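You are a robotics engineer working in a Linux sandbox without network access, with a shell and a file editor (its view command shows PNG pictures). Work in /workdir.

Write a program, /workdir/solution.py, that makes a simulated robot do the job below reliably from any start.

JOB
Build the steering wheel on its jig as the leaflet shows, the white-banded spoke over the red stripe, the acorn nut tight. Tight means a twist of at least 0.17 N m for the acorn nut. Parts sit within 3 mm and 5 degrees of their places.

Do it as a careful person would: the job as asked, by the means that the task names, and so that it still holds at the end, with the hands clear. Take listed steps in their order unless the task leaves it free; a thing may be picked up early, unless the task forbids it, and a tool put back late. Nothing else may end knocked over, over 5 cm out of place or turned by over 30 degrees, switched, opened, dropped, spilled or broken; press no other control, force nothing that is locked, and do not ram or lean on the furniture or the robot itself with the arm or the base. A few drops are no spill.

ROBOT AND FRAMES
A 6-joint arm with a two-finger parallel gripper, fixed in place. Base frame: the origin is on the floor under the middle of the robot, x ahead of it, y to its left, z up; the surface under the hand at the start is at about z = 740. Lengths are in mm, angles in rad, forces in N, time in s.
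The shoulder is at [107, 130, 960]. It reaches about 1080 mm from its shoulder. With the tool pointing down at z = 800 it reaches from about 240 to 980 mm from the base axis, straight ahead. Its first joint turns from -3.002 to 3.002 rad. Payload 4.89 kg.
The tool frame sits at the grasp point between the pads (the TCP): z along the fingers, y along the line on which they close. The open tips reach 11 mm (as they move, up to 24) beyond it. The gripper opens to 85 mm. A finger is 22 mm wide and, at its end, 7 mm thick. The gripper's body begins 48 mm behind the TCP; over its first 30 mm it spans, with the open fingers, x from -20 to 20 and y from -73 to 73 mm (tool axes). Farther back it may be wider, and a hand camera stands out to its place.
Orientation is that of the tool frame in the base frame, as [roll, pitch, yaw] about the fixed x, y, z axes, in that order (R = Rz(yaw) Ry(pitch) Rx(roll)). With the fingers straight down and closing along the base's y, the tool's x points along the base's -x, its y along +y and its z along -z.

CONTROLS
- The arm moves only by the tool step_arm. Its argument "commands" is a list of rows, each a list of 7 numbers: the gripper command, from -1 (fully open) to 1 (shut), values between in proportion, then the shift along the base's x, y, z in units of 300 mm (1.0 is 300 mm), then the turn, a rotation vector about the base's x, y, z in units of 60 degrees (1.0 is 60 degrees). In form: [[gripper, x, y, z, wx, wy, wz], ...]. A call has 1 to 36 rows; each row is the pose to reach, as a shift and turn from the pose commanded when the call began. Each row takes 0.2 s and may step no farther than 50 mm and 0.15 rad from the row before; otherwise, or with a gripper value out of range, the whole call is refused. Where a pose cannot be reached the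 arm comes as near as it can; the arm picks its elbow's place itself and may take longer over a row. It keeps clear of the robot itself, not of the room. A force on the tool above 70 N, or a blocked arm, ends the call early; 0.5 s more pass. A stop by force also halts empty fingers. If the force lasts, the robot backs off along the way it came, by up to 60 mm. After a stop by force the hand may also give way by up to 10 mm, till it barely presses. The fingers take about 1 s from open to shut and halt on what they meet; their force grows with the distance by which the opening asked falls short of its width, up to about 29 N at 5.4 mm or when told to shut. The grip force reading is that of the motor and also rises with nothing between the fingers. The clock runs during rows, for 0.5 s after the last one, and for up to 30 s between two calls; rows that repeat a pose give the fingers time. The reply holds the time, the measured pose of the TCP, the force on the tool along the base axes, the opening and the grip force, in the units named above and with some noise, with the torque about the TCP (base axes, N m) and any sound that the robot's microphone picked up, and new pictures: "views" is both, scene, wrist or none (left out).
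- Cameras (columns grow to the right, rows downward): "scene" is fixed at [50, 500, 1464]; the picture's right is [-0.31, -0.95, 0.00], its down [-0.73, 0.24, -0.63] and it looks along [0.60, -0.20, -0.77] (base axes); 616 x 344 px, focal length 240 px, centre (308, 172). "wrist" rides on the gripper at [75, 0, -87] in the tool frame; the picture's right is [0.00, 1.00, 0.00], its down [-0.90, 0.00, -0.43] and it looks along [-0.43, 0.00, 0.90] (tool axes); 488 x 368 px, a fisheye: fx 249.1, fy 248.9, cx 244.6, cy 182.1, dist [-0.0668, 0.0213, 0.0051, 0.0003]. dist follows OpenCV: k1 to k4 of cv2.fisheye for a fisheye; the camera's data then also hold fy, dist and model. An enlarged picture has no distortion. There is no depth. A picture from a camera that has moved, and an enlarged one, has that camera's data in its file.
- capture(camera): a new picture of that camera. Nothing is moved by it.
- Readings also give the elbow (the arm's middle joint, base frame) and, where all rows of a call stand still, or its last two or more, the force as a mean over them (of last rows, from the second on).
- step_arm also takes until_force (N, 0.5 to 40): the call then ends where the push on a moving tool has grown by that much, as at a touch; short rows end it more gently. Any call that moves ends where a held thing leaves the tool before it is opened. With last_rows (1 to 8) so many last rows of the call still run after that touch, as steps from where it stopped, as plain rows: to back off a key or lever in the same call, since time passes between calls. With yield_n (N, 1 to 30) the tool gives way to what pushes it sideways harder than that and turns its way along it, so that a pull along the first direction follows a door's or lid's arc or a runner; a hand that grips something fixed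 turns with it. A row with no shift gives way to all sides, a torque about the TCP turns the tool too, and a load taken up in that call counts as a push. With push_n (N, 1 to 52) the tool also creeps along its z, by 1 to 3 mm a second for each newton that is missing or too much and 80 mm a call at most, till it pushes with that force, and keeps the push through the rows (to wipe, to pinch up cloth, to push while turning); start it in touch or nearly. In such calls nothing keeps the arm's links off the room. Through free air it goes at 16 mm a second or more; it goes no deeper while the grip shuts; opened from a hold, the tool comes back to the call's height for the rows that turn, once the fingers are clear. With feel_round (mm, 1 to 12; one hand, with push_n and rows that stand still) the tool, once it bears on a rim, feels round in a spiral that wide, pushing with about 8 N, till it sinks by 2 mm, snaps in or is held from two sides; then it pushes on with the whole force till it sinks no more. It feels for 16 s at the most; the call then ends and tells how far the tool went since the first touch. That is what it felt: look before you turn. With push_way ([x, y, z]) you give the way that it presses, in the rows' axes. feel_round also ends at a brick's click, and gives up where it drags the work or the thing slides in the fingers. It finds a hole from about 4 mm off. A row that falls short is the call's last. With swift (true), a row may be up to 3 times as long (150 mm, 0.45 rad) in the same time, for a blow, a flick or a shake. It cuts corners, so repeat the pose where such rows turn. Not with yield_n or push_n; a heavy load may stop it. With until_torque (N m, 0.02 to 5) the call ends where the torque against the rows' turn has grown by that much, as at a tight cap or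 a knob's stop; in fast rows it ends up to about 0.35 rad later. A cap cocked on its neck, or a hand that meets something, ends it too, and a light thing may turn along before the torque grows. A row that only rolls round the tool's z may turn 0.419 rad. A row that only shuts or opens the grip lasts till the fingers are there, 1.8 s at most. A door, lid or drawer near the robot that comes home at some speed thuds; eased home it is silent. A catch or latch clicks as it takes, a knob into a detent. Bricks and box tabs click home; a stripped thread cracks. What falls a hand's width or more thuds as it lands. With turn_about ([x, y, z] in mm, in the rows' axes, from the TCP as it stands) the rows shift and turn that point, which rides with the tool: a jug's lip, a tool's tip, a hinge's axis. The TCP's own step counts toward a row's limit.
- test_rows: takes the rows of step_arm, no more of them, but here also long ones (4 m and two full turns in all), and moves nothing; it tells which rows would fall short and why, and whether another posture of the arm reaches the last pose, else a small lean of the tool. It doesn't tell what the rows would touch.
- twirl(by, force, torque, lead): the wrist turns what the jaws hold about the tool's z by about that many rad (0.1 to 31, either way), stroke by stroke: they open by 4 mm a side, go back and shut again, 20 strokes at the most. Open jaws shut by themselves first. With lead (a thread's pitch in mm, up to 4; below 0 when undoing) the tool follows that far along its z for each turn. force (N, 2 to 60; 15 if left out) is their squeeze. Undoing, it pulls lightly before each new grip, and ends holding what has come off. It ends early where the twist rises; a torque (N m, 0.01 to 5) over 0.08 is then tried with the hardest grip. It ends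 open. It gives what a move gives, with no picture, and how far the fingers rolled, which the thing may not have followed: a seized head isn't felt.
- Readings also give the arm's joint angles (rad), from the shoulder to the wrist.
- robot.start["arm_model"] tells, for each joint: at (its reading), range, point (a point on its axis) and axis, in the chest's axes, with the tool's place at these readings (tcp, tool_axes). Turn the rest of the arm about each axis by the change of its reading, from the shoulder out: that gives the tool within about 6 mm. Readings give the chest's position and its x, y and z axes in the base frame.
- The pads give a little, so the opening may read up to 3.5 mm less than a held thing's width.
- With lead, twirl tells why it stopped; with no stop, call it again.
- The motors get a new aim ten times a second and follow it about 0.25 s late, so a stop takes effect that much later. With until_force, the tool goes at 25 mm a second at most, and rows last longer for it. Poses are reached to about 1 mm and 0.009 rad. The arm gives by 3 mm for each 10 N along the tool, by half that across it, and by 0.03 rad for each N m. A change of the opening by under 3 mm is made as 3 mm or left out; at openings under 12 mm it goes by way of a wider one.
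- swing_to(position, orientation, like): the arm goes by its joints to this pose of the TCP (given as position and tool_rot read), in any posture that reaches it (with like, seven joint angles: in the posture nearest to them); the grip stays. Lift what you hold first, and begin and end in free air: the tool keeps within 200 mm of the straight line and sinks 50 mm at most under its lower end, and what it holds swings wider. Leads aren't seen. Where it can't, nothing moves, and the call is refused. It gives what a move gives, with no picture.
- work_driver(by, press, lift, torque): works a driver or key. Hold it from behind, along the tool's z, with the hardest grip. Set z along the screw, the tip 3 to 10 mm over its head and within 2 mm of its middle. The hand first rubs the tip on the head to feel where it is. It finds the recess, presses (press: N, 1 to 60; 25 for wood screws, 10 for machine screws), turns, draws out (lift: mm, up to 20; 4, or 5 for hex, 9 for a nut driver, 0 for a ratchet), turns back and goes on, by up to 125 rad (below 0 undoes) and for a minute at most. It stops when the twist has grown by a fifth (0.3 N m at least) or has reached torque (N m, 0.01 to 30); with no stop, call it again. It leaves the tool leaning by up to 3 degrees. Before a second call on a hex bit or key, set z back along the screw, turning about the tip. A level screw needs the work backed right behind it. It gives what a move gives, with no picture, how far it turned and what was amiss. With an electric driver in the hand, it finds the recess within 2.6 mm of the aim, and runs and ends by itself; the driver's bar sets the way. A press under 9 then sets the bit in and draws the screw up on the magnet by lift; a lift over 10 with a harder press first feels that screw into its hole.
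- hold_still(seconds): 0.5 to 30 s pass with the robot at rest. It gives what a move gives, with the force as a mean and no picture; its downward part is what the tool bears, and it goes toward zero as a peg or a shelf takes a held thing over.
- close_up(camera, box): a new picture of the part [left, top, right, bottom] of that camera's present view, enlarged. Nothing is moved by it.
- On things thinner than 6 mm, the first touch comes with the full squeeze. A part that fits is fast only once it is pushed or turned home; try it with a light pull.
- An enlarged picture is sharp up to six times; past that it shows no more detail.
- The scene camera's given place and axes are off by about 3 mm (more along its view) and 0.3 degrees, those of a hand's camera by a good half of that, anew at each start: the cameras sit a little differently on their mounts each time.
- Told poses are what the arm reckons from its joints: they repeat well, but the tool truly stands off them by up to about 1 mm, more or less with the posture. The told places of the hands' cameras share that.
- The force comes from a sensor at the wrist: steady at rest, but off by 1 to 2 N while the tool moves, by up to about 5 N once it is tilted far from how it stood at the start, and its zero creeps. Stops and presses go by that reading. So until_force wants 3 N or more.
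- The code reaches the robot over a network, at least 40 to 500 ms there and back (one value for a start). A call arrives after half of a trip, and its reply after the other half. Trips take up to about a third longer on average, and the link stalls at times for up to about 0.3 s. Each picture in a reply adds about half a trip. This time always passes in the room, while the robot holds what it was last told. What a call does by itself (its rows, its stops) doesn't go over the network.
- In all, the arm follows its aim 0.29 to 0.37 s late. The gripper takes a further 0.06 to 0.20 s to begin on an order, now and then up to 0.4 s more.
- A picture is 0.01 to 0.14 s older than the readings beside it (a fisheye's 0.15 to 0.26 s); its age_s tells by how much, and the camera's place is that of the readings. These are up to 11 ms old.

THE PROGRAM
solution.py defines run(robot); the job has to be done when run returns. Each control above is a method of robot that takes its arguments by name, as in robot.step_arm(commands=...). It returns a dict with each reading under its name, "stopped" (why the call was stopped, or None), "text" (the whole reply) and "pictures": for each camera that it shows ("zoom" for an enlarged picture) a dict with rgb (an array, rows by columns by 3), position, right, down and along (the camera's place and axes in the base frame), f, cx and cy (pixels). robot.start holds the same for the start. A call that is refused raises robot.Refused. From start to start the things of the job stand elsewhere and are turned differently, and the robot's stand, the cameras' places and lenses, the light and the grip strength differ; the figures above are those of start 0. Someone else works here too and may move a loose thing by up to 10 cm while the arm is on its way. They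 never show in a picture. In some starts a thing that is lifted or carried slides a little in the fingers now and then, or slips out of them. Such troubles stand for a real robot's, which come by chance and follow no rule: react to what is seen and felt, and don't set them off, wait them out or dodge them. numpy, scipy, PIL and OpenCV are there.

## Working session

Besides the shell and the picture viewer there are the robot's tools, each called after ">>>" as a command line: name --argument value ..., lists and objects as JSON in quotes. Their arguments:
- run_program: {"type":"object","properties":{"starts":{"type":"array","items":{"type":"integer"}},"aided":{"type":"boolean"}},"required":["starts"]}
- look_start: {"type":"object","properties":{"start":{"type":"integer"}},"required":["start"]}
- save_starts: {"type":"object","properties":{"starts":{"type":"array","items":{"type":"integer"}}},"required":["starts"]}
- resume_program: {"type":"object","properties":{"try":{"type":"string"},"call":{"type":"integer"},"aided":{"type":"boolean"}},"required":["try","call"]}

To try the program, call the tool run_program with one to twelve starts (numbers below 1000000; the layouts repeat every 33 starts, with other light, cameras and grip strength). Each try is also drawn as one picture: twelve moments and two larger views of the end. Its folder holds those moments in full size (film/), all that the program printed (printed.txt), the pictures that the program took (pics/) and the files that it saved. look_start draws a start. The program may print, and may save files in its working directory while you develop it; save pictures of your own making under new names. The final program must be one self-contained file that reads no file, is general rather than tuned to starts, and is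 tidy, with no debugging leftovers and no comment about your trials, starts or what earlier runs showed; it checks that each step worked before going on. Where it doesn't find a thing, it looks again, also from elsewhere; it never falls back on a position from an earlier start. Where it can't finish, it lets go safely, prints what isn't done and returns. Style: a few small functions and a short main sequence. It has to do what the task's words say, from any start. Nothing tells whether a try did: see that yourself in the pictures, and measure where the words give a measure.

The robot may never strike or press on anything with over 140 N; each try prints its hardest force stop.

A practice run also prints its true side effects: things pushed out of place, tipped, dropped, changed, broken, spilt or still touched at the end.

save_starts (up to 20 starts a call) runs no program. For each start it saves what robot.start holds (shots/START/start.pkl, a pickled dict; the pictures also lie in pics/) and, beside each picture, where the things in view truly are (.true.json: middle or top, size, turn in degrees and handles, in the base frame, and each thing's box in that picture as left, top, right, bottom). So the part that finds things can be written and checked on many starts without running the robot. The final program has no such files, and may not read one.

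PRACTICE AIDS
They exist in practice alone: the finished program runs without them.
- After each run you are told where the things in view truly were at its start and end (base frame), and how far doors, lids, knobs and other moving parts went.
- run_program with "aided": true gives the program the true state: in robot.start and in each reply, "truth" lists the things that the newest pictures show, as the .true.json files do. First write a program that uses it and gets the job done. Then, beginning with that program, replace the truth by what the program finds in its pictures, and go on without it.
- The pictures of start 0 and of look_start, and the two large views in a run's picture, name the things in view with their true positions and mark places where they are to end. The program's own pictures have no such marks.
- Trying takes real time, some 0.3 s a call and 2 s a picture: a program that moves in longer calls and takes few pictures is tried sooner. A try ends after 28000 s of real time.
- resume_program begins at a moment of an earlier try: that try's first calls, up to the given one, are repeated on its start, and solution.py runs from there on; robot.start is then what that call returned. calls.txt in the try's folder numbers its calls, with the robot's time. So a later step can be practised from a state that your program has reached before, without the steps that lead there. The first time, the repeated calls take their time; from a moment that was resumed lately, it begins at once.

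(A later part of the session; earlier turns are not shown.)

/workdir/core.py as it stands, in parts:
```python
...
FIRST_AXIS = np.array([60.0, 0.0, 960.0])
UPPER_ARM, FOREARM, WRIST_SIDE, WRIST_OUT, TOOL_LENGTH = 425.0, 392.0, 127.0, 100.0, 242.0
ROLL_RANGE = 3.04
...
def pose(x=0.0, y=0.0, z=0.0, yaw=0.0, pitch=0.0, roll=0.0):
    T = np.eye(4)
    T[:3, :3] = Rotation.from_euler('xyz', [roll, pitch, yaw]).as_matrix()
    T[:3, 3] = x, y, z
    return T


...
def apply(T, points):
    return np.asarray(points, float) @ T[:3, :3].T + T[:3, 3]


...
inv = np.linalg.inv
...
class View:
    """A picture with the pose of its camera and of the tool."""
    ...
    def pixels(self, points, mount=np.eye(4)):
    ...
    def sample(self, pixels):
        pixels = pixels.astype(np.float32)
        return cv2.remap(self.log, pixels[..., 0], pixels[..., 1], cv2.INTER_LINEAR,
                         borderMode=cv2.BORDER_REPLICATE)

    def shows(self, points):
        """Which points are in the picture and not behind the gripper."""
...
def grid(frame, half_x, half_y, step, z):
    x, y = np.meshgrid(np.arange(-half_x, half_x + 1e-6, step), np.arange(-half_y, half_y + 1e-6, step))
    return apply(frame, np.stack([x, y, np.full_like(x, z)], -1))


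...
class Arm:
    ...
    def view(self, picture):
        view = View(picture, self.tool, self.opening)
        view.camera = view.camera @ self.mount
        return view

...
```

>>> run_program --starts '[1,2,3,4,5,7,8,12,13,14,17,18]'

```text
start 1: the program ran to its end; ended at 39 s after 24 calls; force stops 0; side effects: none; picture: runs/005_start1/film.png
truly, at the start (base frame, mm): king spoke middle [409.0, 355.0, 749.0], turned 124.0 degrees; wheel spoke middle [449.0, 442.0, 749.0], turned 126.0 degrees; wheel spoke middle [608.0, 526.0, 749.0], turned -45.0 degrees; wheel spoke middle [541.0, 531.0, 749.0], turned 137.0 degrees; wheel spoke middle [458.0, 197.0, 749.0], turned -62.0 degrees; wheel spoke middle [230.0, 514.0, 749.0], turned 154.0 degrees; rim felloe middle [607.0, 46.0, 749.0], turned -118.0 degrees; rim felloe middle [1068.0, 93.0, 749.0], turned -71.0 degrees; rim felloe middle [734.0, 45.0, 749.0], turned 48.0 degrees; rim felloe middle [808.0, -146.0, 749.0], turned -143.0 degrees; rim felloe middle [812.0, 110.0, 749.0], turned 67.0 degrees; rim felloe middle [944.0, -43.0, 749.0], turned 114.0 degrees; hub plate middle [968.0, 192.0, 748.0], turned 131.0 degrees; acorn nut middle [789.0, 396.0, 753.0], turned 157.0 degrees
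truly, at the end (base frame, mm): king spoke middle [409.0, 355.0, 749.0], turned 124.0 degrees; wheel spoke middle [449.0, 442.0, 749.0], turned 126.0 degrees; wheel spoke middle [608.0, 526.0, 749.0], turned -45.0 degrees; wheel spoke middle [541.0, 531.0, 749.0], turned 137.0 degrees; wheel spoke middle [458.0, 197.0, 749.0], turned -62.0 degrees; wheel spoke middle [230.0, 514.0, 749.0], turned 154.0 degrees; rim felloe middle [607.0, 46.0, 749.0], turned -118.0 degrees; rim felloe middle [1068.0, 93.0, 749.0], turned -71.0 degrees; rim felloe middle [734.0, 45.0, 749.0], turned 48.0 degrees; rim felloe middle [808.0, -146.0, 749.0], turned -143.0 degrees; rim felloe middle [812.0, 110.0, 749.0], turned 67.0 degrees; rim felloe middle [944.0, -43.0, 749.0], turned 114.0 degrees; hub plate middle [968.0, 192.0, 748.0], turned 131.0 degrees; acorn nut middle [789.0, 396.0, 753.0], turned 157.0 degrees; masking tape middle [1218.0, 44.0, 758.0], turned -31.0 degrees
None
[620. 260.] 45.0
None (np.float64(0.7070064771632837), np.float64(-0.009579662738282726)) [0.216, 0.501, 0.0, 1.578, 2.08, 1.569, -0.021]
None (np.float64(0.6413351602636913), np.float64(-2.0527815127788935)) [0.281, 0.386, 0.0, 1.756, 2.142, 1.571, -2.065]
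None (np.float64(0.6220112514631795), np.float64(2.0209669858109067)) [0.145, 0.353, 0.0, 1.805, 2.155, 1.564, 2.011]
None (np.float64(0.7346416851268943), np.float64(1.7853277077941891)) [0.984, 0.332, 0.0, 1.497, 1.831, 1.578, 1.773]
None (np.float64(0.6784346776358045), np.float64(1.3733750779666698)) [0.581, 0.209, 0.0, 1.656, 1.869, 1.567, 1.361]
None (np.float64(0.7234641322543058), np.float64(1.0096499443415088)) [0.209, 0.304, 0.0, 1.531, 1.829, 1.571, 0.998]
None (np.float64(0.8472256974988707), np.float64(0.7360976636537601)) [-0.061, 0.583, 0.0, 1.126, 1.71, 1.569, 0.728]
None (np.float64(0.9776952172165091), np.float64(0.5522853376520038)) [-0.243, 0.972, 0.0, 0.438, 1.412, 1.569, 0.545]

start 2: the program ran to its end; ended at 33 s after 24 calls; force stops 0; side effects: none; picture: runs/005_start2/film.png
truly, at the start (base frame, mm): king spoke middle [250.0, 548.0, 749.0], turned -65.0 degrees; wheel spoke middle [327.0, 357.0, 749.0], turned 30.0 degrees; wheel spoke middle [357.0, 755.0, 749.0], turned -144.0 degrees; wheel spoke middle [455.0, 532.0, 749.0], turned -148.0 degrees; wheel spoke middle [231.0, 455.0, 749.0], turned -36.0 degrees; wheel spoke middle [457.0, 730.0, 749.0], turned -117.0 degrees; rim felloe middle [481.0, 140.0, 749.0], turned 33.0 degrees; rim felloe middle [736.0, -70.0, 749.0], turned 45.0 degrees; rim felloe middle [648.0, 162.0, 749.0], turned 82.0 degrees; rim felloe middle [747.0, 40.0, 749.0], turned -152.0 degrees; rim felloe middle [703.0, 436.0, 749.0], turned -110.0 degrees; rim felloe middle [895.0, 11.0, 749.0], turned -133.0 degrees; hub plate middle [841.0, 179.0, 748.0], turned 146.0 degrees; acorn nut middle [704.0, -123.0, 753.0], turned 36.0 degrees
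truly, at the end (base frame, mm): wheel spoke middle [327.0, 357.0, 749.0], turned 30.0 degrees; wheel spoke middle [455.0, 532.0, 749.0], turned -148.0 degrees; wheel spoke middle [231.0, 455.0, 749.0], turned -36.0 degrees; rim felloe middle [481.0, 140.0, 749.0], turned 33.0 degrees; rim felloe middle [736.0, -70.0, 749.0], turned 45.0 degrees; rim felloe middle [648.0, 162.0, 749.0], turned 82.0 degrees; rim felloe middle [747.0, 40.0, 749.0], turned -152.0 degrees; rim felloe middle [703.0, 436.0, 749.0], turned -110.0 degrees; rim felloe middle [895.0, 11.0, 749.0], turned -133.0 degrees; hub plate middle [841.0, 179.0, 748.0], turned 146.0 degrees; acorn nut middle [704.0, -123.0, 753.0], turned 36.0 degrees; masking tape middle [1147.0, 115.0, 758.0], turned -31.0 degrees
None
[548. 329.] 46.0
None (np.float64(0.6745443106278962), np.float64(-0.020787898151034444)) [0.365, 0.443, 0.0, 1.667, 2.108, 1.571, -0.033]
None (np.float64(0.6064081522681952), np.float64(-2.057499872620877)) [0.433, 0.323, 0.0, 1.845, 2.171, 1.569, -2.07]
None (np.float64(0.5884545489417923), np.float64(2.004382081459739)) [0.291, 0.291, 0.0, 1.89, 2.183, 1.571, 1.991]
None (np.float64(0.7758497191273367), np.float64(1.916158886321421)) [1.138, 0.421, 0.0, 1.372, 1.792, 1.569, 1.906]
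None (np.float64(0.6865292029696296), np.float64(1.5349385994273972)) [0.756, 0.225, 0.0, 1.635, 1.859, 1.569, 1.524]
None (np.float64(0.690057014875329), np.float64(1.1357140013549916)) [0.356, 0.234, 0.0, 1.625, 1.857, 1.569, 1.124]
None (np.float64(0.7858092535206002), np.float64(0.8229558711468504)) [0.044, 0.443, 0.0, 1.34, 1.791, 1.573, 0.812]
None (np.float64(0.9549733380929695), np.float64(0.6122753299168116)) [-0.164, 0.88, 0.0, 0.611, 1.492, 1.571, 0.604]

start 3: the program ran to its end; ended at 34 s after 24 calls; force stops 0; side effects: none; picture: runs/005_start3/film.png
truly, at the start (base frame, mm): king spoke middle [213.0, 507.0, 749.0], turned 113.0 degrees; wheel spoke middle [301.0, 357.0, 749.0], turned -140.0 degrees; wheel spoke middle [270.0, 566.0, 749.0], turned 130.0 degrees; wheel spoke middle [405.0, 634.0, 749.0], turned 171.0 degrees; wheel spoke middle [495.0, 516.0, 749.0], turned -126.0 degrees; wheel spoke middle [107.0, 480.0, 749.0], turned 147.0 degrees; rim felloe middle [552.0, 26.0, 749.0], turned 70.0 degrees; rim felloe middle [685.0, -87.0, 749.0], turned 57.0 degrees; rim felloe middle [634.0, 80.0, 749.0], turned 47.0 degrees; rim felloe middle [756.0, -50.0, 749.0], turned 45.0 degrees; rim felloe middle [698.0, 111.0, 749.0], turned 46.0 degrees; rim felloe middle [858.0, -3.0, 749.0], turned -8.0 degrees; hub plate middle [748.0, 269.0, 748.0], turned 108.0 degrees; acorn nut middle [896.0, 159.0, 753.0], turned 62.0 degrees
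truly, at the end (base frame, mm): king spoke middle [213.0, 507.0, 749.0], turned 113.0 degrees; wheel spoke middle [301.0, 357.0, 749.0], turned -140.0 degrees; wheel spoke middle [270.0, 566.0, 749.0], turned 130.0 degrees; wheel spoke middle [405.0, 634.0, 749.0], turned 171.0 degrees; wheel spoke middle [495.0, 516.0, 749.0], turned -126.0 degrees; wheel spoke middle [107.0, 480.0, 749.0], turned 147.0 degrees; rim felloe middle [552.0, 26.0, 749.0], turned 70.0 degrees; rim felloe middle [685.0, -87.0, 749.0], turned 57.0 degrees; rim felloe middle [634.0, 80.0, 749.0], turned 47.0 degrees; rim felloe middle [756.0, -50.0, 749.0], turned 45.0 degrees; rim felloe middle [698.0, 111.0, 749.0], turned 46.0 degrees; rim felloe middle [858.0, -3.0, 749.0], turned -8.0 degrees; hub plate middle [748.0, 269.0, 748.0], turned 108.0 degrees; acorn nut middle [896.0, 159.0, 753.0], turned 62.0 degrees; masking tape middle [1112.0, 79.0, 758.0], turned -31.0 degrees
None
[512. 299.] 46.0
None (np.float64(0.6191022032620626), np.float64(0.003877537885159274)) [0.335, 0.346, 0.0, 1.813, 2.159, 1.569, -0.007]
None (np.float64(0.5552660246292894), np.float64(-2.0196595745667763)) [0.408, 0.23, 0.0, 1.972, 2.203, 1.567, -2.033]
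None (np.float64(0.5322213063178847), np.float64(2.0276876576413123)) [0.255, 0.188, 0.0, 2.026, 2.217, 1.566, 2.014]
None (np.float64(0.7351225189848973), np.float64(1.9488203022159643)) [1.171, 0.333, 0.0, 1.496, 1.831, 1.574, 1.937]
None (np.float64(0.6411216838210191), np.float64(1.5414606512786957)) [0.761, 0.122, 0.0, 1.756, 1.873, 1.571, 1.527]
None (np.float64(0.6406881580335526), np.float64(1.1126029930568078)) [0.325, 0.124, 0.0, 1.758, 1.883, 1.569, 1.1]
None (np.float64(0.7408452980514073), np.float64(0.775082048642449)) [-0.002, 0.346, 0.0, 1.478, 1.826, 1.574, 0.763]
None (np.float64(0.9151309873325176), np.float64(0.5664290642984191)) [-0.208, 0.754, 0.0, 0.836, 1.592, 1.573, 0.557]

start 4: the program ran to its end; ended at 34 s after 24 calls; force stops 0; side effects: none; picture: runs/005_start4/film.png
truly, at the start (base frame, mm): king spoke middle [371.0, 372.0, 749.0], turned 137.0 degrees; wheel spoke middle [465.0, 381.0, 749.0], turned 146.0 degrees; wheel spoke middle [663.0, 365.0, 749.0], turned -150.0 degrees; wheel spoke middle [570.0, 481.0, 749.0], turned -169.0 degrees; wheel spoke middle [341.0, 225.0, 749.0], turned 140.0 degrees; wheel spoke middle [397.0, 263.0, 749.0], turned -44.0 degrees; rim felloe middle [647.0, -66.0, 749.0], turned -133.0 degrees; rim felloe middle [849.0, -271.0, 749.0], turned -143.0 degrees; rim felloe middle [780.0, -67.0, 749.0], turned 46.0 degrees; rim felloe middle [984.0, -183.0, 749.0], turned 62.0 degrees; rim felloe middle [853.0, -40.0, 749.0], turned 36.0 degrees; rim felloe middle [1017.0, -31.0, 749.0], turned 144.0 degrees; hub plate middle [866.0, 111.0, 748.0], turned 89.0 degrees; acorn nut middle [929.0, -4.0, 753.0], turned 139.0 degrees
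truly, at the end (base frame, mm): king spoke middle [371.0, 372.0, 749.0], turned 137.0 degrees; wheel spoke middle [465.0, 381.0, 749.0], turned 146.0 degrees; wheel spoke middle [663.0, 365.0, 749.0], turned -150.0 degrees; wheel spoke middle [570.0, 481.0, 749.0], turned -169.0 degrees; wheel spoke middle [341.0, 225.0, 749.0], turned 140.0 degrees; wheel spoke middle [397.0, 263.0, 749.0], turned -44.0 degrees; rim felloe middle [647.0, -66.0, 749.0], turned -133.0 degrees; rim felloe middle [849.0, -271.0, 749.0], turned -143.0 degrees; rim felloe middle [780.0, -67.0, 749.0], turned 46.0 degrees; rim felloe middle [984.0, -183.0, 749.0], turned 62.0 degrees; rim felloe middle [853.0, -40.0, 749.0], turned 36.0 degrees; rim felloe middle [1017.0, -31.0, 749.0], turned 144.0 degrees; hub plate middle [866.0, 111.0, 748.0], turned 89.0 degrees; acorn nut middle [929.0, -4.0, 753.0], turned 139.0 degrees
None
[650. 158.] 45.0
None (np.float64(0.6998737117125825), np.float64(0.011683129759550617)) [0.042, 0.489, 0.0, 1.599, 2.089, 1.571, 0.002]
None (np.float64(0.6337313764507322), np.float64(-2.023727095809597)) [0.106, 0.374, 0.0, 1.775, 2.149, 1.566, -2.035]
None (np.float64(0.6112602551636268), np.float64(2.0391192747342934)) [-0.03, 0.333, 0.0, 1.833, 2.173, 1.569, 2.026]
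None (np.float64(0.6509279069391964), np.float64(1.6301963841724163)) [0.834, 0.148, 0.0, 1.73, 1.876, 1.571, 1.616]
None (np.float64(0.6329618751999363), np.float64(1.1844894376192032)) [0.389, 0.106, 0.0, 1.777, 1.881, 1.573, 1.171]
None (np.float64(0.7150851249948599), np.float64(0.8382296619250593)) [0.037, 0.288, 0.0, 1.553, 1.84, 1.573, 0.826]
None (np.float64(0.8746997867946983), np.float64(0.6066678931486594)) [-0.194, 0.649, 0.0, 1.018, 1.67, 1.569, 0.597]
None (np.float64(0.972210356775306), np.float64(0.4400463320454273)) [-0.349, 0.949, 0.0, 0.48, 1.424, 1.573, 0.431]

start 5: the program ran to its end; ended at 33 s after 24 calls; force stops 0; side effects: none; picture: runs/005_start5/film.png
truly, at the start (base frame, mm): king spoke middle [378.0, 346.0, 749.0], turned 38.0 degrees; wheel spoke middle [431.0, 138.0, 749.0], turned 123.0 degrees; wheel spoke middle [532.0, 473.0, 749.0], turned -145.0 degrees; wheel spoke middle [428.0, 597.0, 749.0], turned 144.0 degrees; wheel spoke middle [199.0, 366.0, 749.0], turned 140.0 degrees; wheel spoke middle [300.0, 460.0, 749.0], turned 154.0 degrees; rim felloe middle [577.0, -14.0, 749.0], turned 28.0 degrees; rim felloe middle [706.0, -173.0, 749.0], turned -111.0 degrees; rim felloe middle [642.0, 81.0, 749.0], turned 74.0 degrees; rim felloe middle [823.0, -104.0, 749.0], turned 111.0 degrees; rim felloe middle [746.0, 273.0, 749.0], turned 141.0 degrees; rim felloe middle [962.0, -24.0, 749.0], turned -145.0 degrees; hub plate middle [786.0, 144.0, 748.0], turned 120.0 degrees; acorn nut middle [759.0, -10.0, 753.0], turned 36.0 degrees; leaflet middle [742.0, 569.0, 873.0], turned -47.0 degrees
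truly, at the end (base frame, mm): king spoke middle [378.0, 346.0, 749.0], turned 38.0 degrees; wheel spoke middle [431.0, 138.0, 749.0], turned 123.0 degrees; wheel spoke middle [532.0, 473.0, 749.0], turned -145.0 degrees; wheel spoke middle [428.0, 597.0, 749.0], turned 144.0 degrees; wheel spoke middle [199.0, 366.0, 749.0], turned 140.0 degrees; wheel spoke middle [300.0, 460.0, 749.0], turned 154.0 degrees; rim felloe middle [577.0, -14.0, 749.0], turned 28.0 degrees; rim felloe middle [706.0, -173.0, 749.0], turned -111.0 degrees; rim felloe middle [642.0, 81.0, 749.0], turned 74.0 degrees; rim felloe middle [823.0, -104.0, 749.0], turned 111.0 degrees; rim felloe middle [746.0, 273.0, 749.0], turned 141.0 degrees; rim felloe middle [962.0, -24.0, 749.0], turned -145.0 degrees; hub plate middle [786.0, 144.0, 748.0], turned 120.0 degrees; acorn nut middle [759.0, -10.0, 753.0], turned 36.0 degrees; masking tape middle [1147.0, 44.0, 758.0], turned -31.0 degrees
None
[548. 269.] 45.0
None (np.float64(0.6367580844444449), np.float64(-0.006065698476506383)) [0.264, 0.379, 0.0, 1.768, 2.149, 1.574, -0.017]
None (np.float64(0.5719212503163531), np.float64(-2.025111955934917)) [0.335, 0.262, 0.0, 1.932, 2.196, 1.571, -2.039]
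None (np.float64(0.5491922104718859), np.float64(2.0222748079511548)) [0.185, 0.222, 0.0, 1.984, 2.21, 1.573, 2.009]
None (np.float64(0.7214753725857206), np.float64(1.8882742943586224)) [1.091, 0.302, 0.0, 1.536, 1.838, 1.569, 1.876]
None (np.float64(0.6373845132695698), np.float64(1.4696515609637084)) [0.674, 0.117, 0.0, 1.766, 1.888, 1.571, 1.457]
None (np.float64(0.6559185159161586), np.float64(1.0514197767170346)) [0.255, 0.161, 0.0, 1.717, 1.878, 1.574, 1.038]
None (np.float64(0.7725556693103578), np.float64(0.7478227439512651)) [-0.054, 0.412, 0.0, 1.382, 1.792, 1.571, 0.738]
None (np.float64(0.949895126318315), np.float64(0.5459946305737737)) [-0.244, 0.864, 0.0, 0.644, 1.511, 1.571, 0.539]

start 7: the program ran to its end; ended at 33 s after 24 calls; force stops 0; side effects: none; picture: runs/005_start7/film.png
truly, at the start (base frame, mm): king spoke middle [314.0, 463.0, 749.0], turned -24.0 degrees; wheel spoke middle [272.0, 403.0, 749.0], turned -47.0 degrees; wheel spoke middle [447.0, 464.0, 749.0], turned 145.0 degrees; wheel spoke middle [567.0, 475.0, 749.0], turned 133.0 degrees; wheel spoke middle [404.0, 249.0, 749.0], turned -82.0 degrees; wheel spoke middle [169.0, 380.0, 749.0], turned 137.0 degrees; rim felloe middle [785.0, -62.0, 749.0], turned 25.0 degrees; rim felloe middle [753.0, -185.0, 749.0], turned 53.0 degrees; rim felloe middle [751.0, 98.0, 749.0], turned -35.0 degrees; rim felloe middle [890.0, -235.0, 749.0], turned 141.0 degrees; rim felloe middle [863.0, 87.0, 749.0], turned -54.0 degrees; rim felloe middle [992.0, -100.0, 749.0], turned -125.0 degrees; hub plate middle [557.0, 3.0, 748.0], turned -107.0 degrees
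truly, at the end (base frame, mm): wheel spoke middle [272.0, 403.0, 749.0], turned -47.0 degrees; wheel spoke middle [447.0, 464.0, 749.0], turned 145.0 degrees; wheel spoke middle [567.0, 475.0, 749.0], turned 133.0 degrees; wheel spoke middle [404.0, 249.0, 749.0], turned -82.0 degrees; rim felloe middle [785.0, -62.0, 749.0], turned 25.0 degrees; rim felloe middle [753.0, -185.0, 749.0], turned 53.0 degrees; rim felloe middle [751.0, 98.0, 749.0], turned -35.0 degrees; rim felloe middle [890.0, -235.0, 749.0], turned 141.0 degrees; rim felloe middle [863.0, 87.0, 749.0], turned -54.0 degrees; rim felloe middle [992.0, -100.0, 749.0], turned -125.0 degrees; hub plate middle [557.0, 3.0, 748.0], turned -107.0 degrees; acorn nut middle [1017.0, 97.0, 753.0], turned -136.0 degrees; masking tape middle [1218.0, -27.0, 758.0], turned -31.0 degrees
None
[620. 191.] 45.0
None (np.float64(0.6778848233406528), np.float64(-0.014430768090403511)) [0.103, 0.45, 0.0, 1.658, 2.108, 1.571, -0.028]
None (np.float64(0.609301117464591), np.float64(-2.0429135554771)) [0.169, 0.33, 0.0, 1.838, 2.171, 1.576, -2.056]
None (np.float64(0.5932395262092197), np.float64(2.013870993188138)) [0.03, 0.3, 0.0, 1.88, 2.178, 1.573, 2.002]
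None (np.float64(0.6660373329193572), np.float64(1.7119635709180405)) [0.913, 0.183, 0.0, 1.689, 1.878, 1.566, 1.698]
None (np.float64(0.6311877131546924), np.float64(1.2711360871078865)) [0.473, 0.101, 0.0, 1.782, 1.88, 1.573, 1.258]
None (np.float64(0.6952411586730397), np.float64(0.8931929305062482)) [0.094, 0.244, 0.0, 1.611, 1.854, 1.574, 0.88]
None (np.float64(0.8413194590237258), np.float64(0.6392845019973067)) [-0.155, 0.569, 0.0, 1.147, 1.717, 1.569, 0.628]
None (np.float64(0.9751328620356888), np.float64(0.4727705151636706)) [-0.319, 0.963, 0.0, 0.456, 1.421, 1.569, 0.466]

start 8: the program ran to its end; ended at 39 s after 24 calls; force stops 0; side effects: none; picture: runs/005_start8/film.png
truly, at the start (base frame, mm): king spoke middle [309.0, 343.0, 749.0], turned 135.0 degrees; wheel spoke middle [511.0, 487.0, 749.0], turned -25.0 degrees; wheel spoke middle [467.0, 283.0, 749.0], turned -144.0 degrees; wheel spoke middle [386.0, 414.0, 749.0], turned 4.0 degrees; wheel spoke middle [336.0, 144.0, 749.0], turned 132.0 degrees; wheel spoke middle [285.0, 279.0, 749.0], turned 146.0 degrees; rim felloe middle [618.0, -45.0, 749.0], turned 154.0 degrees; rim felloe middle [939.0, -192.0, 749.0], turned -134.0 degrees; rim felloe middle [684.0, -184.0, 749.0], turned 7.0 degrees; rim felloe middle [826.0, -192.0, 749.0], turned 45.0 degrees; rim felloe middle [761.0, 6.0, 749.0], turned 25.0 degrees; rim felloe middle [1016.0, -27.0, 749.0], turned 121.0 degrees; hub plate middle [822.0, 122.0, 748.0], turned -161.0 degrees; acorn nut middle [989.0, 90.0, 753.0], turned 104.0 degrees
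truly, at the end (base frame, mm): king spoke middle [309.0, 343.0, 749.0], turned 135.0 degrees; wheel spoke middle [511.0, 487.0, 749.0], turned -25.0 degrees; wheel spoke middle [467.0, 283.0, 749.0], turned -144.0 degrees; wheel spoke middle [386.0, 414.0, 749.0], turned 4.0 degrees; wheel spoke middle [336.0, 144.0, 749.0], turned 132.0 degrees; wheel spoke middle [285.0, 279.0, 749.0], turned 146.0 degrees; rim felloe middle [618.0, -45.0, 749.0], turned 154.0 degrees; rim felloe middle [939.0, -192.0, 749.0], turned -134.0 degrees; rim felloe middle [684.0, -184.0, 749.0], turned 7.0 degrees; rim felloe middle [826.0, -192.0, 749.0], turned 45.0 degrees; rim felloe middle [761.0, 6.0, 749.0], turned 25.0 degrees; rim felloe middle [1016.0, -27.0, 749.0], turned 121.0 degrees; hub plate middle [822.0, 122.0, 748.0], turned -161.0 degrees; acorn nut middle [989.0, 90.0, 753.0], turned 104.0 degrees; masking tape middle [1182.0, -62.0, 758.0], turned -31.0 degrees
None
[581. 158.] 45.0
None (np.float64(0.6210281772986894), np.float64(0.0006932594541007234)) [0.045, 0.349, 0.0, 1.81, 2.161, 1.569, -0.012]
None (np.float64(0.555599603146952), np.float64(-2.0316369071180214)) [0.12, 0.234, 0.0, 1.97, 2.21, 1.569, -2.044]
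None (np.float64(0.5336637782475201), np.float64(2.0246060257461824)) [-0.033, 0.194, 0.0, 2.023, 2.225, 1.569, 2.011]
None (np.float64(0.6231043990260094), np.float64(1.7348991056855432)) [0.939, 0.082, 0.0, 1.803, 1.88, 1.576, 1.721]
None (np.float64(0.5773282710345142), np.float64(1.2469555038098012)) [0.443, -0.026, 0.0, 1.916, 1.894, 1.566, 1.234]
None (np.float64(0.6449965181982227), np.float64(0.8351655300723692)) [0.04, 0.133, 0.0, 1.745, 1.881, 1.573, 0.822]
None (np.float64(0.7989220085402767), np.float64(0.5846595738963177)) [-0.213, 0.473, 0.0, 1.295, 1.765, 1.571, 0.576]
None (np.float64(0.9729513847432067), np.float64(0.4328100156568627)) [-0.363, 0.951, 0.0, 0.476, 1.431, 1.573, 0.424]

start 12: the program ran to its end; ended at 32 s after 24 calls; force stops 0; side effects: none; picture: runs/005_start12/film.png
truly, at the start (base frame, mm): king spoke middle [495.0, 793.0, 749.0], turned 21.0 degrees; wheel spoke middle [414.0, 656.0, 749.0], turned 116.0 degrees; wheel spoke middle [681.0, 589.0, 749.0], turned -63.0 degrees; wheel spoke middle [534.0, 497.0, 749.0], turned -122.0 degrees; wheel spoke middle [378.0, 407.0, 749.0], turned 146.0 degrees; wheel spoke middle [374.0, 559.0, 749.0], turned 115.0 degrees; rim felloe middle [681.0, 77.0, 749.0], turned 45.0 degrees; rim felloe middle [900.0, -93.0, 749.0], turned 61.0 degrees; rim felloe middle [755.0, 157.0, 749.0], turned 28.0 degrees; rim felloe middle [934.0, 56.0, 749.0], turned 178.0 degrees; rim felloe middle [842.0, 204.0, 749.0], turned 41.0 degrees; rim felloe middle [1061.0, 201.0, 749.0], turned -91.0 degrees; hub plate middle [865.0, 369.0, 748.0], turned -32.0 degrees; acorn nut middle [934.0, 233.0, 753.0], turned -143.0 degrees
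truly, at the end (base frame, mm): wheel spoke middle [681.0, 589.0, 749.0], turned -63.0 degrees; wheel spoke middle [534.0, 497.0, 749.0], turned -122.0 degrees; wheel spoke middle [378.0, 407.0, 749.0], turned 146.0 degrees; wheel spoke middle [374.0, 559.0, 749.0], turned 115.0 degrees; rim felloe middle [681.0, 77.0, 749.0], turned 45.0 degrees; rim felloe middle [900.0, -93.0, 749.0], turned 61.0 degrees; rim felloe middle [755.0, 157.0, 749.0], turned 28.0 degrees; rim felloe middle [934.0, 56.0, 749.0], turned 178.0 degrees; rim felloe middle [842.0, 204.0, 749.0], turned 41.0 degrees; rim felloe middle [1061.0, 201.0, 749.0], turned -91.0 degrees; hub plate middle [865.0, 369.0, 748.0], turned -32.0 degrees; acorn nut middle [934.0, 233.0, 753.0], turned -143.0 degrees; masking tape middle [1253.0, 150.0, 758.0], turned -31.0 degrees
None
[653. 371.] 45.0
None (np.float64(0.8067948420477863), np.float64(-0.003132280222774531)) [0.368, 0.684, 0.0, 1.271, 1.951, 1.574, -0.012]
None (np.float64(0.7379470446977933), np.float64(-2.0382177854844583)) [0.426, 0.557, 0.0, 1.487, 2.044, 1.574, -2.049]
None (np.float64(0.7200657946227096), np.float64(2.0427460615636877)) [0.307, 0.524, 0.0, 1.541, 2.063, 1.571, 2.032]
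None (np.float64(0.8620558548647327), np.float64(1.8230999145864448)) [1.03, 0.616, 0.0, 1.07, 1.691, 1.573, 1.813]
None (np.float64(0.7910310985949354), np.float64(1.488335680798135)) [0.695, 0.456, 0.0, 1.321, 1.78, 1.571, 1.478]
None (np.float64(0.8112916909942556), np.float64(1.1545098093748982)) [0.361, 0.497, 0.0, 1.255, 1.749, 1.573, 1.145]
None (np.float64(0.9095671216614014), np.float64(0.8806861919791148)) [0.089, 0.74, 0.0, 0.862, 1.599, 1.573, 0.873]
None (np.float64(0.9789914099060346), np.float64(0.6821297411173248)) [-0.119, 0.979, 0.0, 0.422, 1.401, 1.574, 0.672]

start 13: the program ran to its end; ended at 32 s after 24 calls; force stops 0; side effects: none; picture: runs/005_start13/film.png
truly, at the start (base frame, mm): king spoke middle [331.0, 530.0, 749.0], turned 138.0 degrees; wheel spoke middle [360.0, 561.0, 749.0], turned 137.0 degrees; wheel spoke middle [461.0, 535.0, 749.0], turned 128.0 degrees; wheel spoke middle [565.0, 599.0, 749.0], turned 140.0 degrees; wheel spoke middle [372.0, 320.0, 749.0], turned -68.0 degrees; wheel spoke middle [263.0, 508.0, 749.0], turned 151.0 degrees; rim felloe middle [691.0, 28.0, 749.0], turned 70.0 degrees; rim felloe middle [799.0, -81.0, 749.0], turned 44.0 degrees; rim felloe middle [574.0, 137.0, 749.0], turned 54.0 degrees; rim felloe middle [906.0, -76.0, 749.0], turned -121.0 degrees; rim felloe middle [804.0, 304.0, 749.0], turned 168.0 degrees; rim felloe middle [896.0, 53.0, 749.0], turned 47.0 degrees; hub plate middle [1048.0, 289.0, 748.0], turned -161.0 degrees; acorn nut middle [925.0, 138.0, 753.0], turned 9.0 degrees
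truly, at the end (base frame, mm): king spoke middle [331.0, 530.0, 749.0], turned 138.0 degrees; wheel spoke middle [360.0, 561.0, 749.0], turned 137.0 degrees; wheel spoke middle [461.0, 535.0, 749.0], turned 128.0 degrees; wheel spoke middle [565.0, 599.0, 749.0], turned 140.0 degrees; wheel spoke middle [372.0, 320.0, 749.0], turned -68.0 degrees; wheel spoke middle [263.0, 508.0, 749.0], turned 151.0 degrees; rim felloe middle [691.0, 28.0, 749.0], turned 70.0 degrees; rim felloe middle [799.0, -81.0, 749.0], turned 44.0 degrees; rim felloe middle [574.0, 137.0, 749.0], turned 54.0 degrees; rim felloe middle [906.0, -76.0, 749.0], turned -121.0 degrees; rim felloe middle [804.0, 304.0, 749.0], turned 168.0 degrees; rim felloe middle [896.0, 53.0, 749.0], turned 47.0 degrees; hub plate middle [1048.0, 289.0, 748.0], turned -161.0 degrees; acorn nut middle [925.0, 138.0, 753.0], turned 9.0 degrees; masking tape middle [1218.0, 115.0, 758.0], turned -31.0 degrees
None
[617. 332.] 45.0
None (np.float64(0.7434061953108734), np.float64(0.0014811649485623267)) [0.33, 0.567, 0.0, 1.47, 2.04, 1.571, -0.009]
None (np.float64(0.6789638464373081), np.float64(-2.042969054715072)) [0.393, 0.452, 0.0, 1.656, 2.105, 1.574, -2.053]
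None (np.float64(0.6563114264394039), np.float64(2.04038461911054)) [0.264, 0.414, 0.0, 1.716, 2.131, 1.569, 2.028]
None (np.float64(0.8099037864695138), np.float64(1.837216390643308)) [1.047, 0.494, 0.0, 1.26, 1.754, 1.576, 1.827]
None (np.float64(0.7354109660462356), np.float64(1.4831656991395226)) [0.682, 0.333, 0.0, 1.496, 1.829, 1.571, 1.471]
None (np.float64(0.7547454360244589), np.float64(1.1214126144584196)) [0.323, 0.375, 0.0, 1.436, 1.812, 1.571, 1.11]
None (np.float64(0.858149114416509), np.float64(0.8369844535733086)) [0.038, 0.607, 0.0, 1.084, 1.691, 1.571, 0.827]
None (np.float64(0.9707249867969568), np.float64(0.6251967666503833)) [-0.164, 0.942, 0.0, 0.497, 1.438, 1.573, 0.616]

start 14: the program ran to its end; ended at 35 s after 24 calls; force stops 0; side effects: none; picture: runs/005_start14/film.png
truly, at the start (base frame, mm): king spoke middle [527.0, 435.0, 749.0], turned 48.0 degrees; wheel spoke middle [365.0, 462.0, 749.0], turned -16.0 degrees; wheel spoke middle [439.0, 556.0, 749.0], turned 157.0 degrees; wheel spoke middle [565.0, 704.0, 749.0], turned 88.0 degrees; wheel spoke middle [323.0, 382.0, 749.0], turned 139.0 degrees; wheel spoke middle [706.0, 487.0, 749.0], turned 135.0 degrees; rim felloe middle [688.0, 17.0, 749.0], turned 43.0 degrees; rim felloe middle [894.0, -170.0, 749.0], turned -150.0 degrees; rim felloe middle [794.0, 72.0, 749.0], turned 49.0 degrees; rim felloe middle [917.0, -74.0, 749.0], turned 38.0 degrees; rim felloe middle [848.0, 112.0, 749.0], turned 44.0 degrees; rim felloe middle [990.0, 41.0, 749.0], turned -123.0 degrees; hub plate middle [853.0, 254.0, 748.0], turned -81.0 degrees; acorn nut middle [1042.0, 299.0, 753.0], turned 130.0 degrees
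truly, at the end (base frame, mm): king spoke middle [527.0, 435.0, 749.0], turned 48.0 degrees; wheel spoke middle [365.0, 462.0, 749.0], turned -16.0 degrees; wheel spoke middle [439.0, 556.0, 749.0], turned 157.0 degrees; wheel spoke middle [565.0, 704.0, 749.0], turned 88.0 degrees; wheel spoke middle [323.0, 382.0, 749.0], turned 139.0 degrees; wheel spoke middle [706.0, 487.0, 749.0], turned 135.0 degrees; rim felloe middle [688.0, 17.0, 749.0], turned 43.0 degrees; rim felloe middle [894.0, -170.0, 749.0], turned -150.0 degrees; rim felloe middle [794.0, 72.0, 749.0], turned 49.0 degrees; rim felloe middle [917.0, -74.0, 749.0], turned 38.0 degrees; rim felloe middle [848.0, 112.0, 749.0], turned 44.0 degrees; rim felloe middle [990.0, 41.0, 749.0], turned -123.0 degrees; hub plate middle [853.0, 254.0, 748.0], turned -81.0 degrees; acorn nut middle [1042.0, 299.0, 753.0], turned 130.0 degrees
None
[653. 299.] 44.0
None (np.float64(0.7622164749003796), np.float64(-0.004180383321387841)) [0.265, 0.602, 0.0, 1.414, 2.019, 1.569, -0.014]
None (np.float64(0.6927988296223153), np.float64(-2.043009949557902)) [0.325, 0.476, 0.0, 1.616, 2.1, 1.569, -2.054]
None (np.float64(0.6773302575939157), np.float64(2.0297920100940594)) [0.202, 0.449, 0.0, 1.66, 2.11, 1.573, 2.019]
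None (np.float64(0.7974909936518512), np.float64(1.7864404768177198)) [0.974, 0.468, 0.0, 1.302, 1.77, 1.573, 1.777]
None (np.float64(0.7379272098668291), np.float64(1.4222869066264088)) [0.607, 0.339, 0.0, 1.487, 1.826, 1.571, 1.41]
None (np.float64(0.7722763845791536), np.float64(1.0729797563623507)) [0.258, 0.412, 0.0, 1.384, 1.796, 1.571, 1.061]
None (np.float64(0.8876780395531014), np.float64(0.8036292555636549)) [-0.01, 0.679, 0.0, 0.963, 1.644, 1.571, 0.794]
None (np.float64(0.9710253117365979), np.float64(0.5972536258104565)) [-0.206, 0.942, 0.0, 0.494, 1.436, 1.571, 0.588]

start 17: the program ran to its end; ended at 33 s after 24 calls; force stops 0; side effects: none; picture: runs/005_start17/film.png
truly, at the start (base frame, mm): king spoke middle [401.0, 301.0, 749.0], turned 31.0 degrees; wheel spoke middle [280.0, 486.0, 749.0], turned -17.0 degrees; wheel spoke middle [506.0, 565.0, 749.0], turned -34.0 degrees; wheel spoke middle [767.0, 254.0, 749.0], turned -45.0 degrees; wheel spoke middle [316.0, 156.0, 749.0], turned 144.0 degrees; wheel spoke middle [241.0, 361.0, 749.0], turned -48.0 degrees; rim felloe middle [626.0, -117.0, 749.0], turned 32.0 degrees; rim felloe middle [740.0, -221.0, 749.0], turned -121.0 degrees; rim felloe middle [717.0, -82.0, 749.0], turned 45.0 degrees; rim felloe middle [853.0, -194.0, 749.0], turned 52.0 degrees; rim felloe middle [757.0, -31.0, 749.0], turned 47.0 degrees; rim felloe middle [1002.0, 109.0, 749.0], turned -112.0 degrees; hub plate middle [794.0, 93.0, 748.0], turned 165.0 degrees; acorn nut middle [938.0, -86.0, 753.0], turned -137.0 degrees
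truly, at the end (base frame, mm): king spoke middle [401.0, 301.0, 749.0], turned 31.0 degrees; wheel spoke middle [280.0, 486.0, 749.0], turned -17.0 degrees; wheel spoke middle [506.0, 565.0, 749.0], turned -34.0 degrees; wheel spoke middle [767.0, 254.0, 749.0], turned -45.0 degrees; wheel spoke middle [316.0, 156.0, 749.0], turned 144.0 degrees; wheel spoke middle [241.0, 361.0, 749.0], turned -48.0 degrees; rim felloe middle [626.0, -117.0, 749.0], turned 32.0 degrees; rim felloe middle [740.0, -221.0, 749.0], turned -121.0 degrees; rim felloe middle [717.0, -82.0, 749.0], turned 45.0 degrees; rim felloe middle [853.0, -194.0, 749.0], turned 52.0 degrees; rim felloe middle [757.0, -31.0, 749.0], turned 47.0 degrees; rim felloe middle [1002.0, 109.0, 749.0], turned -112.0 degrees; hub plate middle [794.0, 93.0, 748.0], turned 165.0 degrees; acorn nut middle [938.0, -86.0, 753.0], turned -137.0 degrees; masking tape middle [1182.0, -62.0, 758.0], turned -31.0 degrees
None
[578. 155.] 45.0
None (np.float64(0.61743915569425), np.float64(-0.007457964478893769)) [0.044, 0.342, 0.0, 1.819, 2.162, 1.571, -0.021]
None (np.float64(0.5529840817984459), np.float64(-2.039415300115042)) [0.115, 0.227, 0.0, 1.977, 2.204, 1.569, -2.053]
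None (np.float64(0.5305947414674058), np.float64(2.0055582488587786)) [-0.04, 0.187, 0.0, 2.03, 2.22, 1.569, 1.991]
None (np.float64(0.6175792931980201), np.float64(1.7418869203615173)) [0.937, 0.07, 0.0, 1.817, 1.885, 1.569, 1.728]
None (np.float64(0.5742647702669191), np.float64(1.241488881212219)) [0.445, -0.035, 0.0, 1.925, 1.892, 1.571, 1.227]
None (np.float64(0.6413270773371537), np.float64(0.8261421727516404)) [0.031, 0.124, 0.0, 1.756, 1.88, 1.569, 0.813]
None (np.float64(0.795778728589533), np.float64(0.5820975006655951)) [-0.218, 0.464, 0.0, 1.307, 1.772, 1.569, 0.572]
None (np.float64(0.971152355798907), np.float64(0.43339339900439716)) [-0.365, 0.944, 0.0, 0.492, 1.436, 1.578, 0.424]

start 18: the program ran to its end; ended at 33 s after 24 calls; force stops 0; side effects: none; picture: runs/005_start18/film.png
truly, at the start (base frame, mm): king spoke middle [393.0, 467.0, 749.0], turned 135.0 degrees; wheel spoke middle [338.0, 660.0, 749.0], turned -32.0 degrees; wheel spoke middle [627.0, 584.0, 749.0], turned -53.0 degrees; wheel spoke middle [523.0, 558.0, 749.0], turned 157.0 degrees; wheel spoke middle [234.0, 446.0, 749.0], turned 137.0 degrees; wheel spoke middle [293.0, 461.0, 749.0], turned 140.0 degrees; rim felloe middle [854.0, -68.0, 749.0], turned 29.0 degrees; rim felloe middle [608.0, 134.0, 749.0], turned -56.0 degrees; rim felloe middle [714.0, 65.0, 749.0], turned 5.0 degrees; rim felloe middle [1068.0, 185.0, 749.0], turned 102.0 degrees; rim felloe middle [815.0, 137.0, 749.0], turned 57.0 degrees; rim felloe middle [1012.0, 55.0, 749.0], turned 47.0 degrees; hub plate middle [861.0, 298.0, 748.0], turned -91.0 degrees; acorn nut middle [884.0, 174.0, 753.0], turned 84.0 degrees
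truly, at the end (base frame, mm): king spoke middle [393.0, 467.0, 749.0], turned 135.0 degrees; wheel spoke middle [338.0, 660.0, 749.0], turned -32.0 degrees; wheel spoke middle [627.0, 584.0, 749.0], turned -53.0 degrees; wheel spoke middle [523.0, 558.0, 749.0], turned 157.0 degrees; wheel spoke middle [234.0, 446.0, 749.0], turned 137.0 degrees; wheel spoke middle [293.0, 461.0, 749.0], turned 140.0 degrees; rim felloe middle [854.0, -68.0, 749.0], turned 29.0 degrees; rim felloe middle [608.0, 134.0, 749.0], turned -56.0 degrees; rim felloe middle [714.0, 65.0, 749.0], turned 5.0 degrees; rim felloe middle [1068.0, 185.0, 749.0], turned 102.0 degrees; rim felloe middle [815.0, 137.0, 749.0], turned 57.0 degrees; rim felloe middle [1012.0, 55.0, 749.0], turned 47.0 degrees; hub plate middle [861.0, 298.0, 748.0], turned -91.0 degrees; acorn nut middle [884.0, 174.0, 753.0], turned 84.0 degrees; masking tape middle [1218.0, 115.0, 758.0], turned -31.0 degrees
None
[617. 332.] 46.0
None (np.float64(0.7459107356482757), np.float64(-0.01750034459407769)) [0.332, 0.571, 0.0, 1.464, 2.035, 1.573, -0.028]
None (np.float64(0.675354878424938), np.float64(-2.0686433386756167)) [0.389, 0.445, 0.0, 1.665, 2.112, 1.567, -2.079]
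None (np.float64(0.6567758053799839), np.float64(2.0174252362671643)) [0.265, 0.415, 0.0, 1.714, 2.135, 1.571, 2.005]
None (np.float64(0.8008690493792868), np.float64(1.8254325106584963)) [1.047, 0.475, 0.0, 1.29, 1.765, 1.569, 1.815]
None (np.float64(0.7314342321342509), np.float64(1.4630524094375206)) [0.682, 0.325, 0.0, 1.506, 1.831, 1.569, 1.452]
None (np.float64(0.753351038028852), np.float64(1.1011219204461575)) [0.323, 0.372, 0.0, 1.442, 1.815, 1.573, 1.091]
None (np.float64(0.8625561026804991), np.float64(0.8199020868899284)) [0.044, 0.618, 0.0, 1.068, 1.688, 1.571, 0.812]
None (np.float64(0.9785076523062131), np.float64(0.6223491521586288)) [-0.154, 0.976, 0.0, 0.431, 1.405, 1.578, 0.614]
```

```bash
cd /workdir; sed -i 's/425.0, 392.0, 127.0, 100.0, 242.0/425.0, 392.0, 133.0, 100.0, 242.0/' core.py; cat > off1.py <<'E'
from core import *
import pickle,sys
S=[1,2,3,4,5,7,8,12,13,14,17,18]
def load(s):
    log,jig=pickle.load(open(f'runs/005_start{s}/log.pkl','rb'))
    return [(t,View(l,T,o)) for t,l,T,o in log],jig
def colour_maps(view,points,bench):
    c=view.sample(view.pixels(points)); seen=view.shows(points)
    f=np.stack([c[...,0]-c[...,1],c[...,1]-c[...,2],c[...,1]],-1)
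    f-=np.median(f[seen&bench],0)
    return f,seen,c
if __name__=='__main__':
    rows=[]
    for s in map(int,sys.argv[1:]):
        V,jig=load(s); fr=jig@pose(yaw=-np.pi/2)
        P=grid(fr,720,320,2.2,15)[::-1]; L=apply(inv(jig),P); bench=(np.abs(L[...,0])<200)&(np.abs(L[...,1])<650)&(np.hypot(L[...,0],L[...,1])>160)
        F=0;W=0;C=0
        for t,v in V:
            if t!='survey': continue
            f,seen,c=colour_maps(v,P,bench)
            d=P-v.camera[:3,3]; w=seen*(np.abs(d[...,2])/np.linalg.norm(d,axis=-1))**10
            F=F+f*w[...,None];W=W+w;C=C+c*w[...,None]
        W=W+1e-9;F/=W[...,None];C/=W[...,None]
        g=lambda a:cv2.cvtColor(np.clip(a*255,0,255).astype(np.uint8),cv2.COLOR_GRAY2BGR)
        rows.append(np.hstack([np.clip(np.exp(C)-12,0,255).astype(np.uint8)[...,::-1],g(F[...,0]/0.5+0.3),g(F[...,1]/0.5+0.5)]))
    cv2.imwrite('m.png',np.vstack(rows))
E
python3 off1.py 1 3 4 7 13
```

```text
(no output)
```

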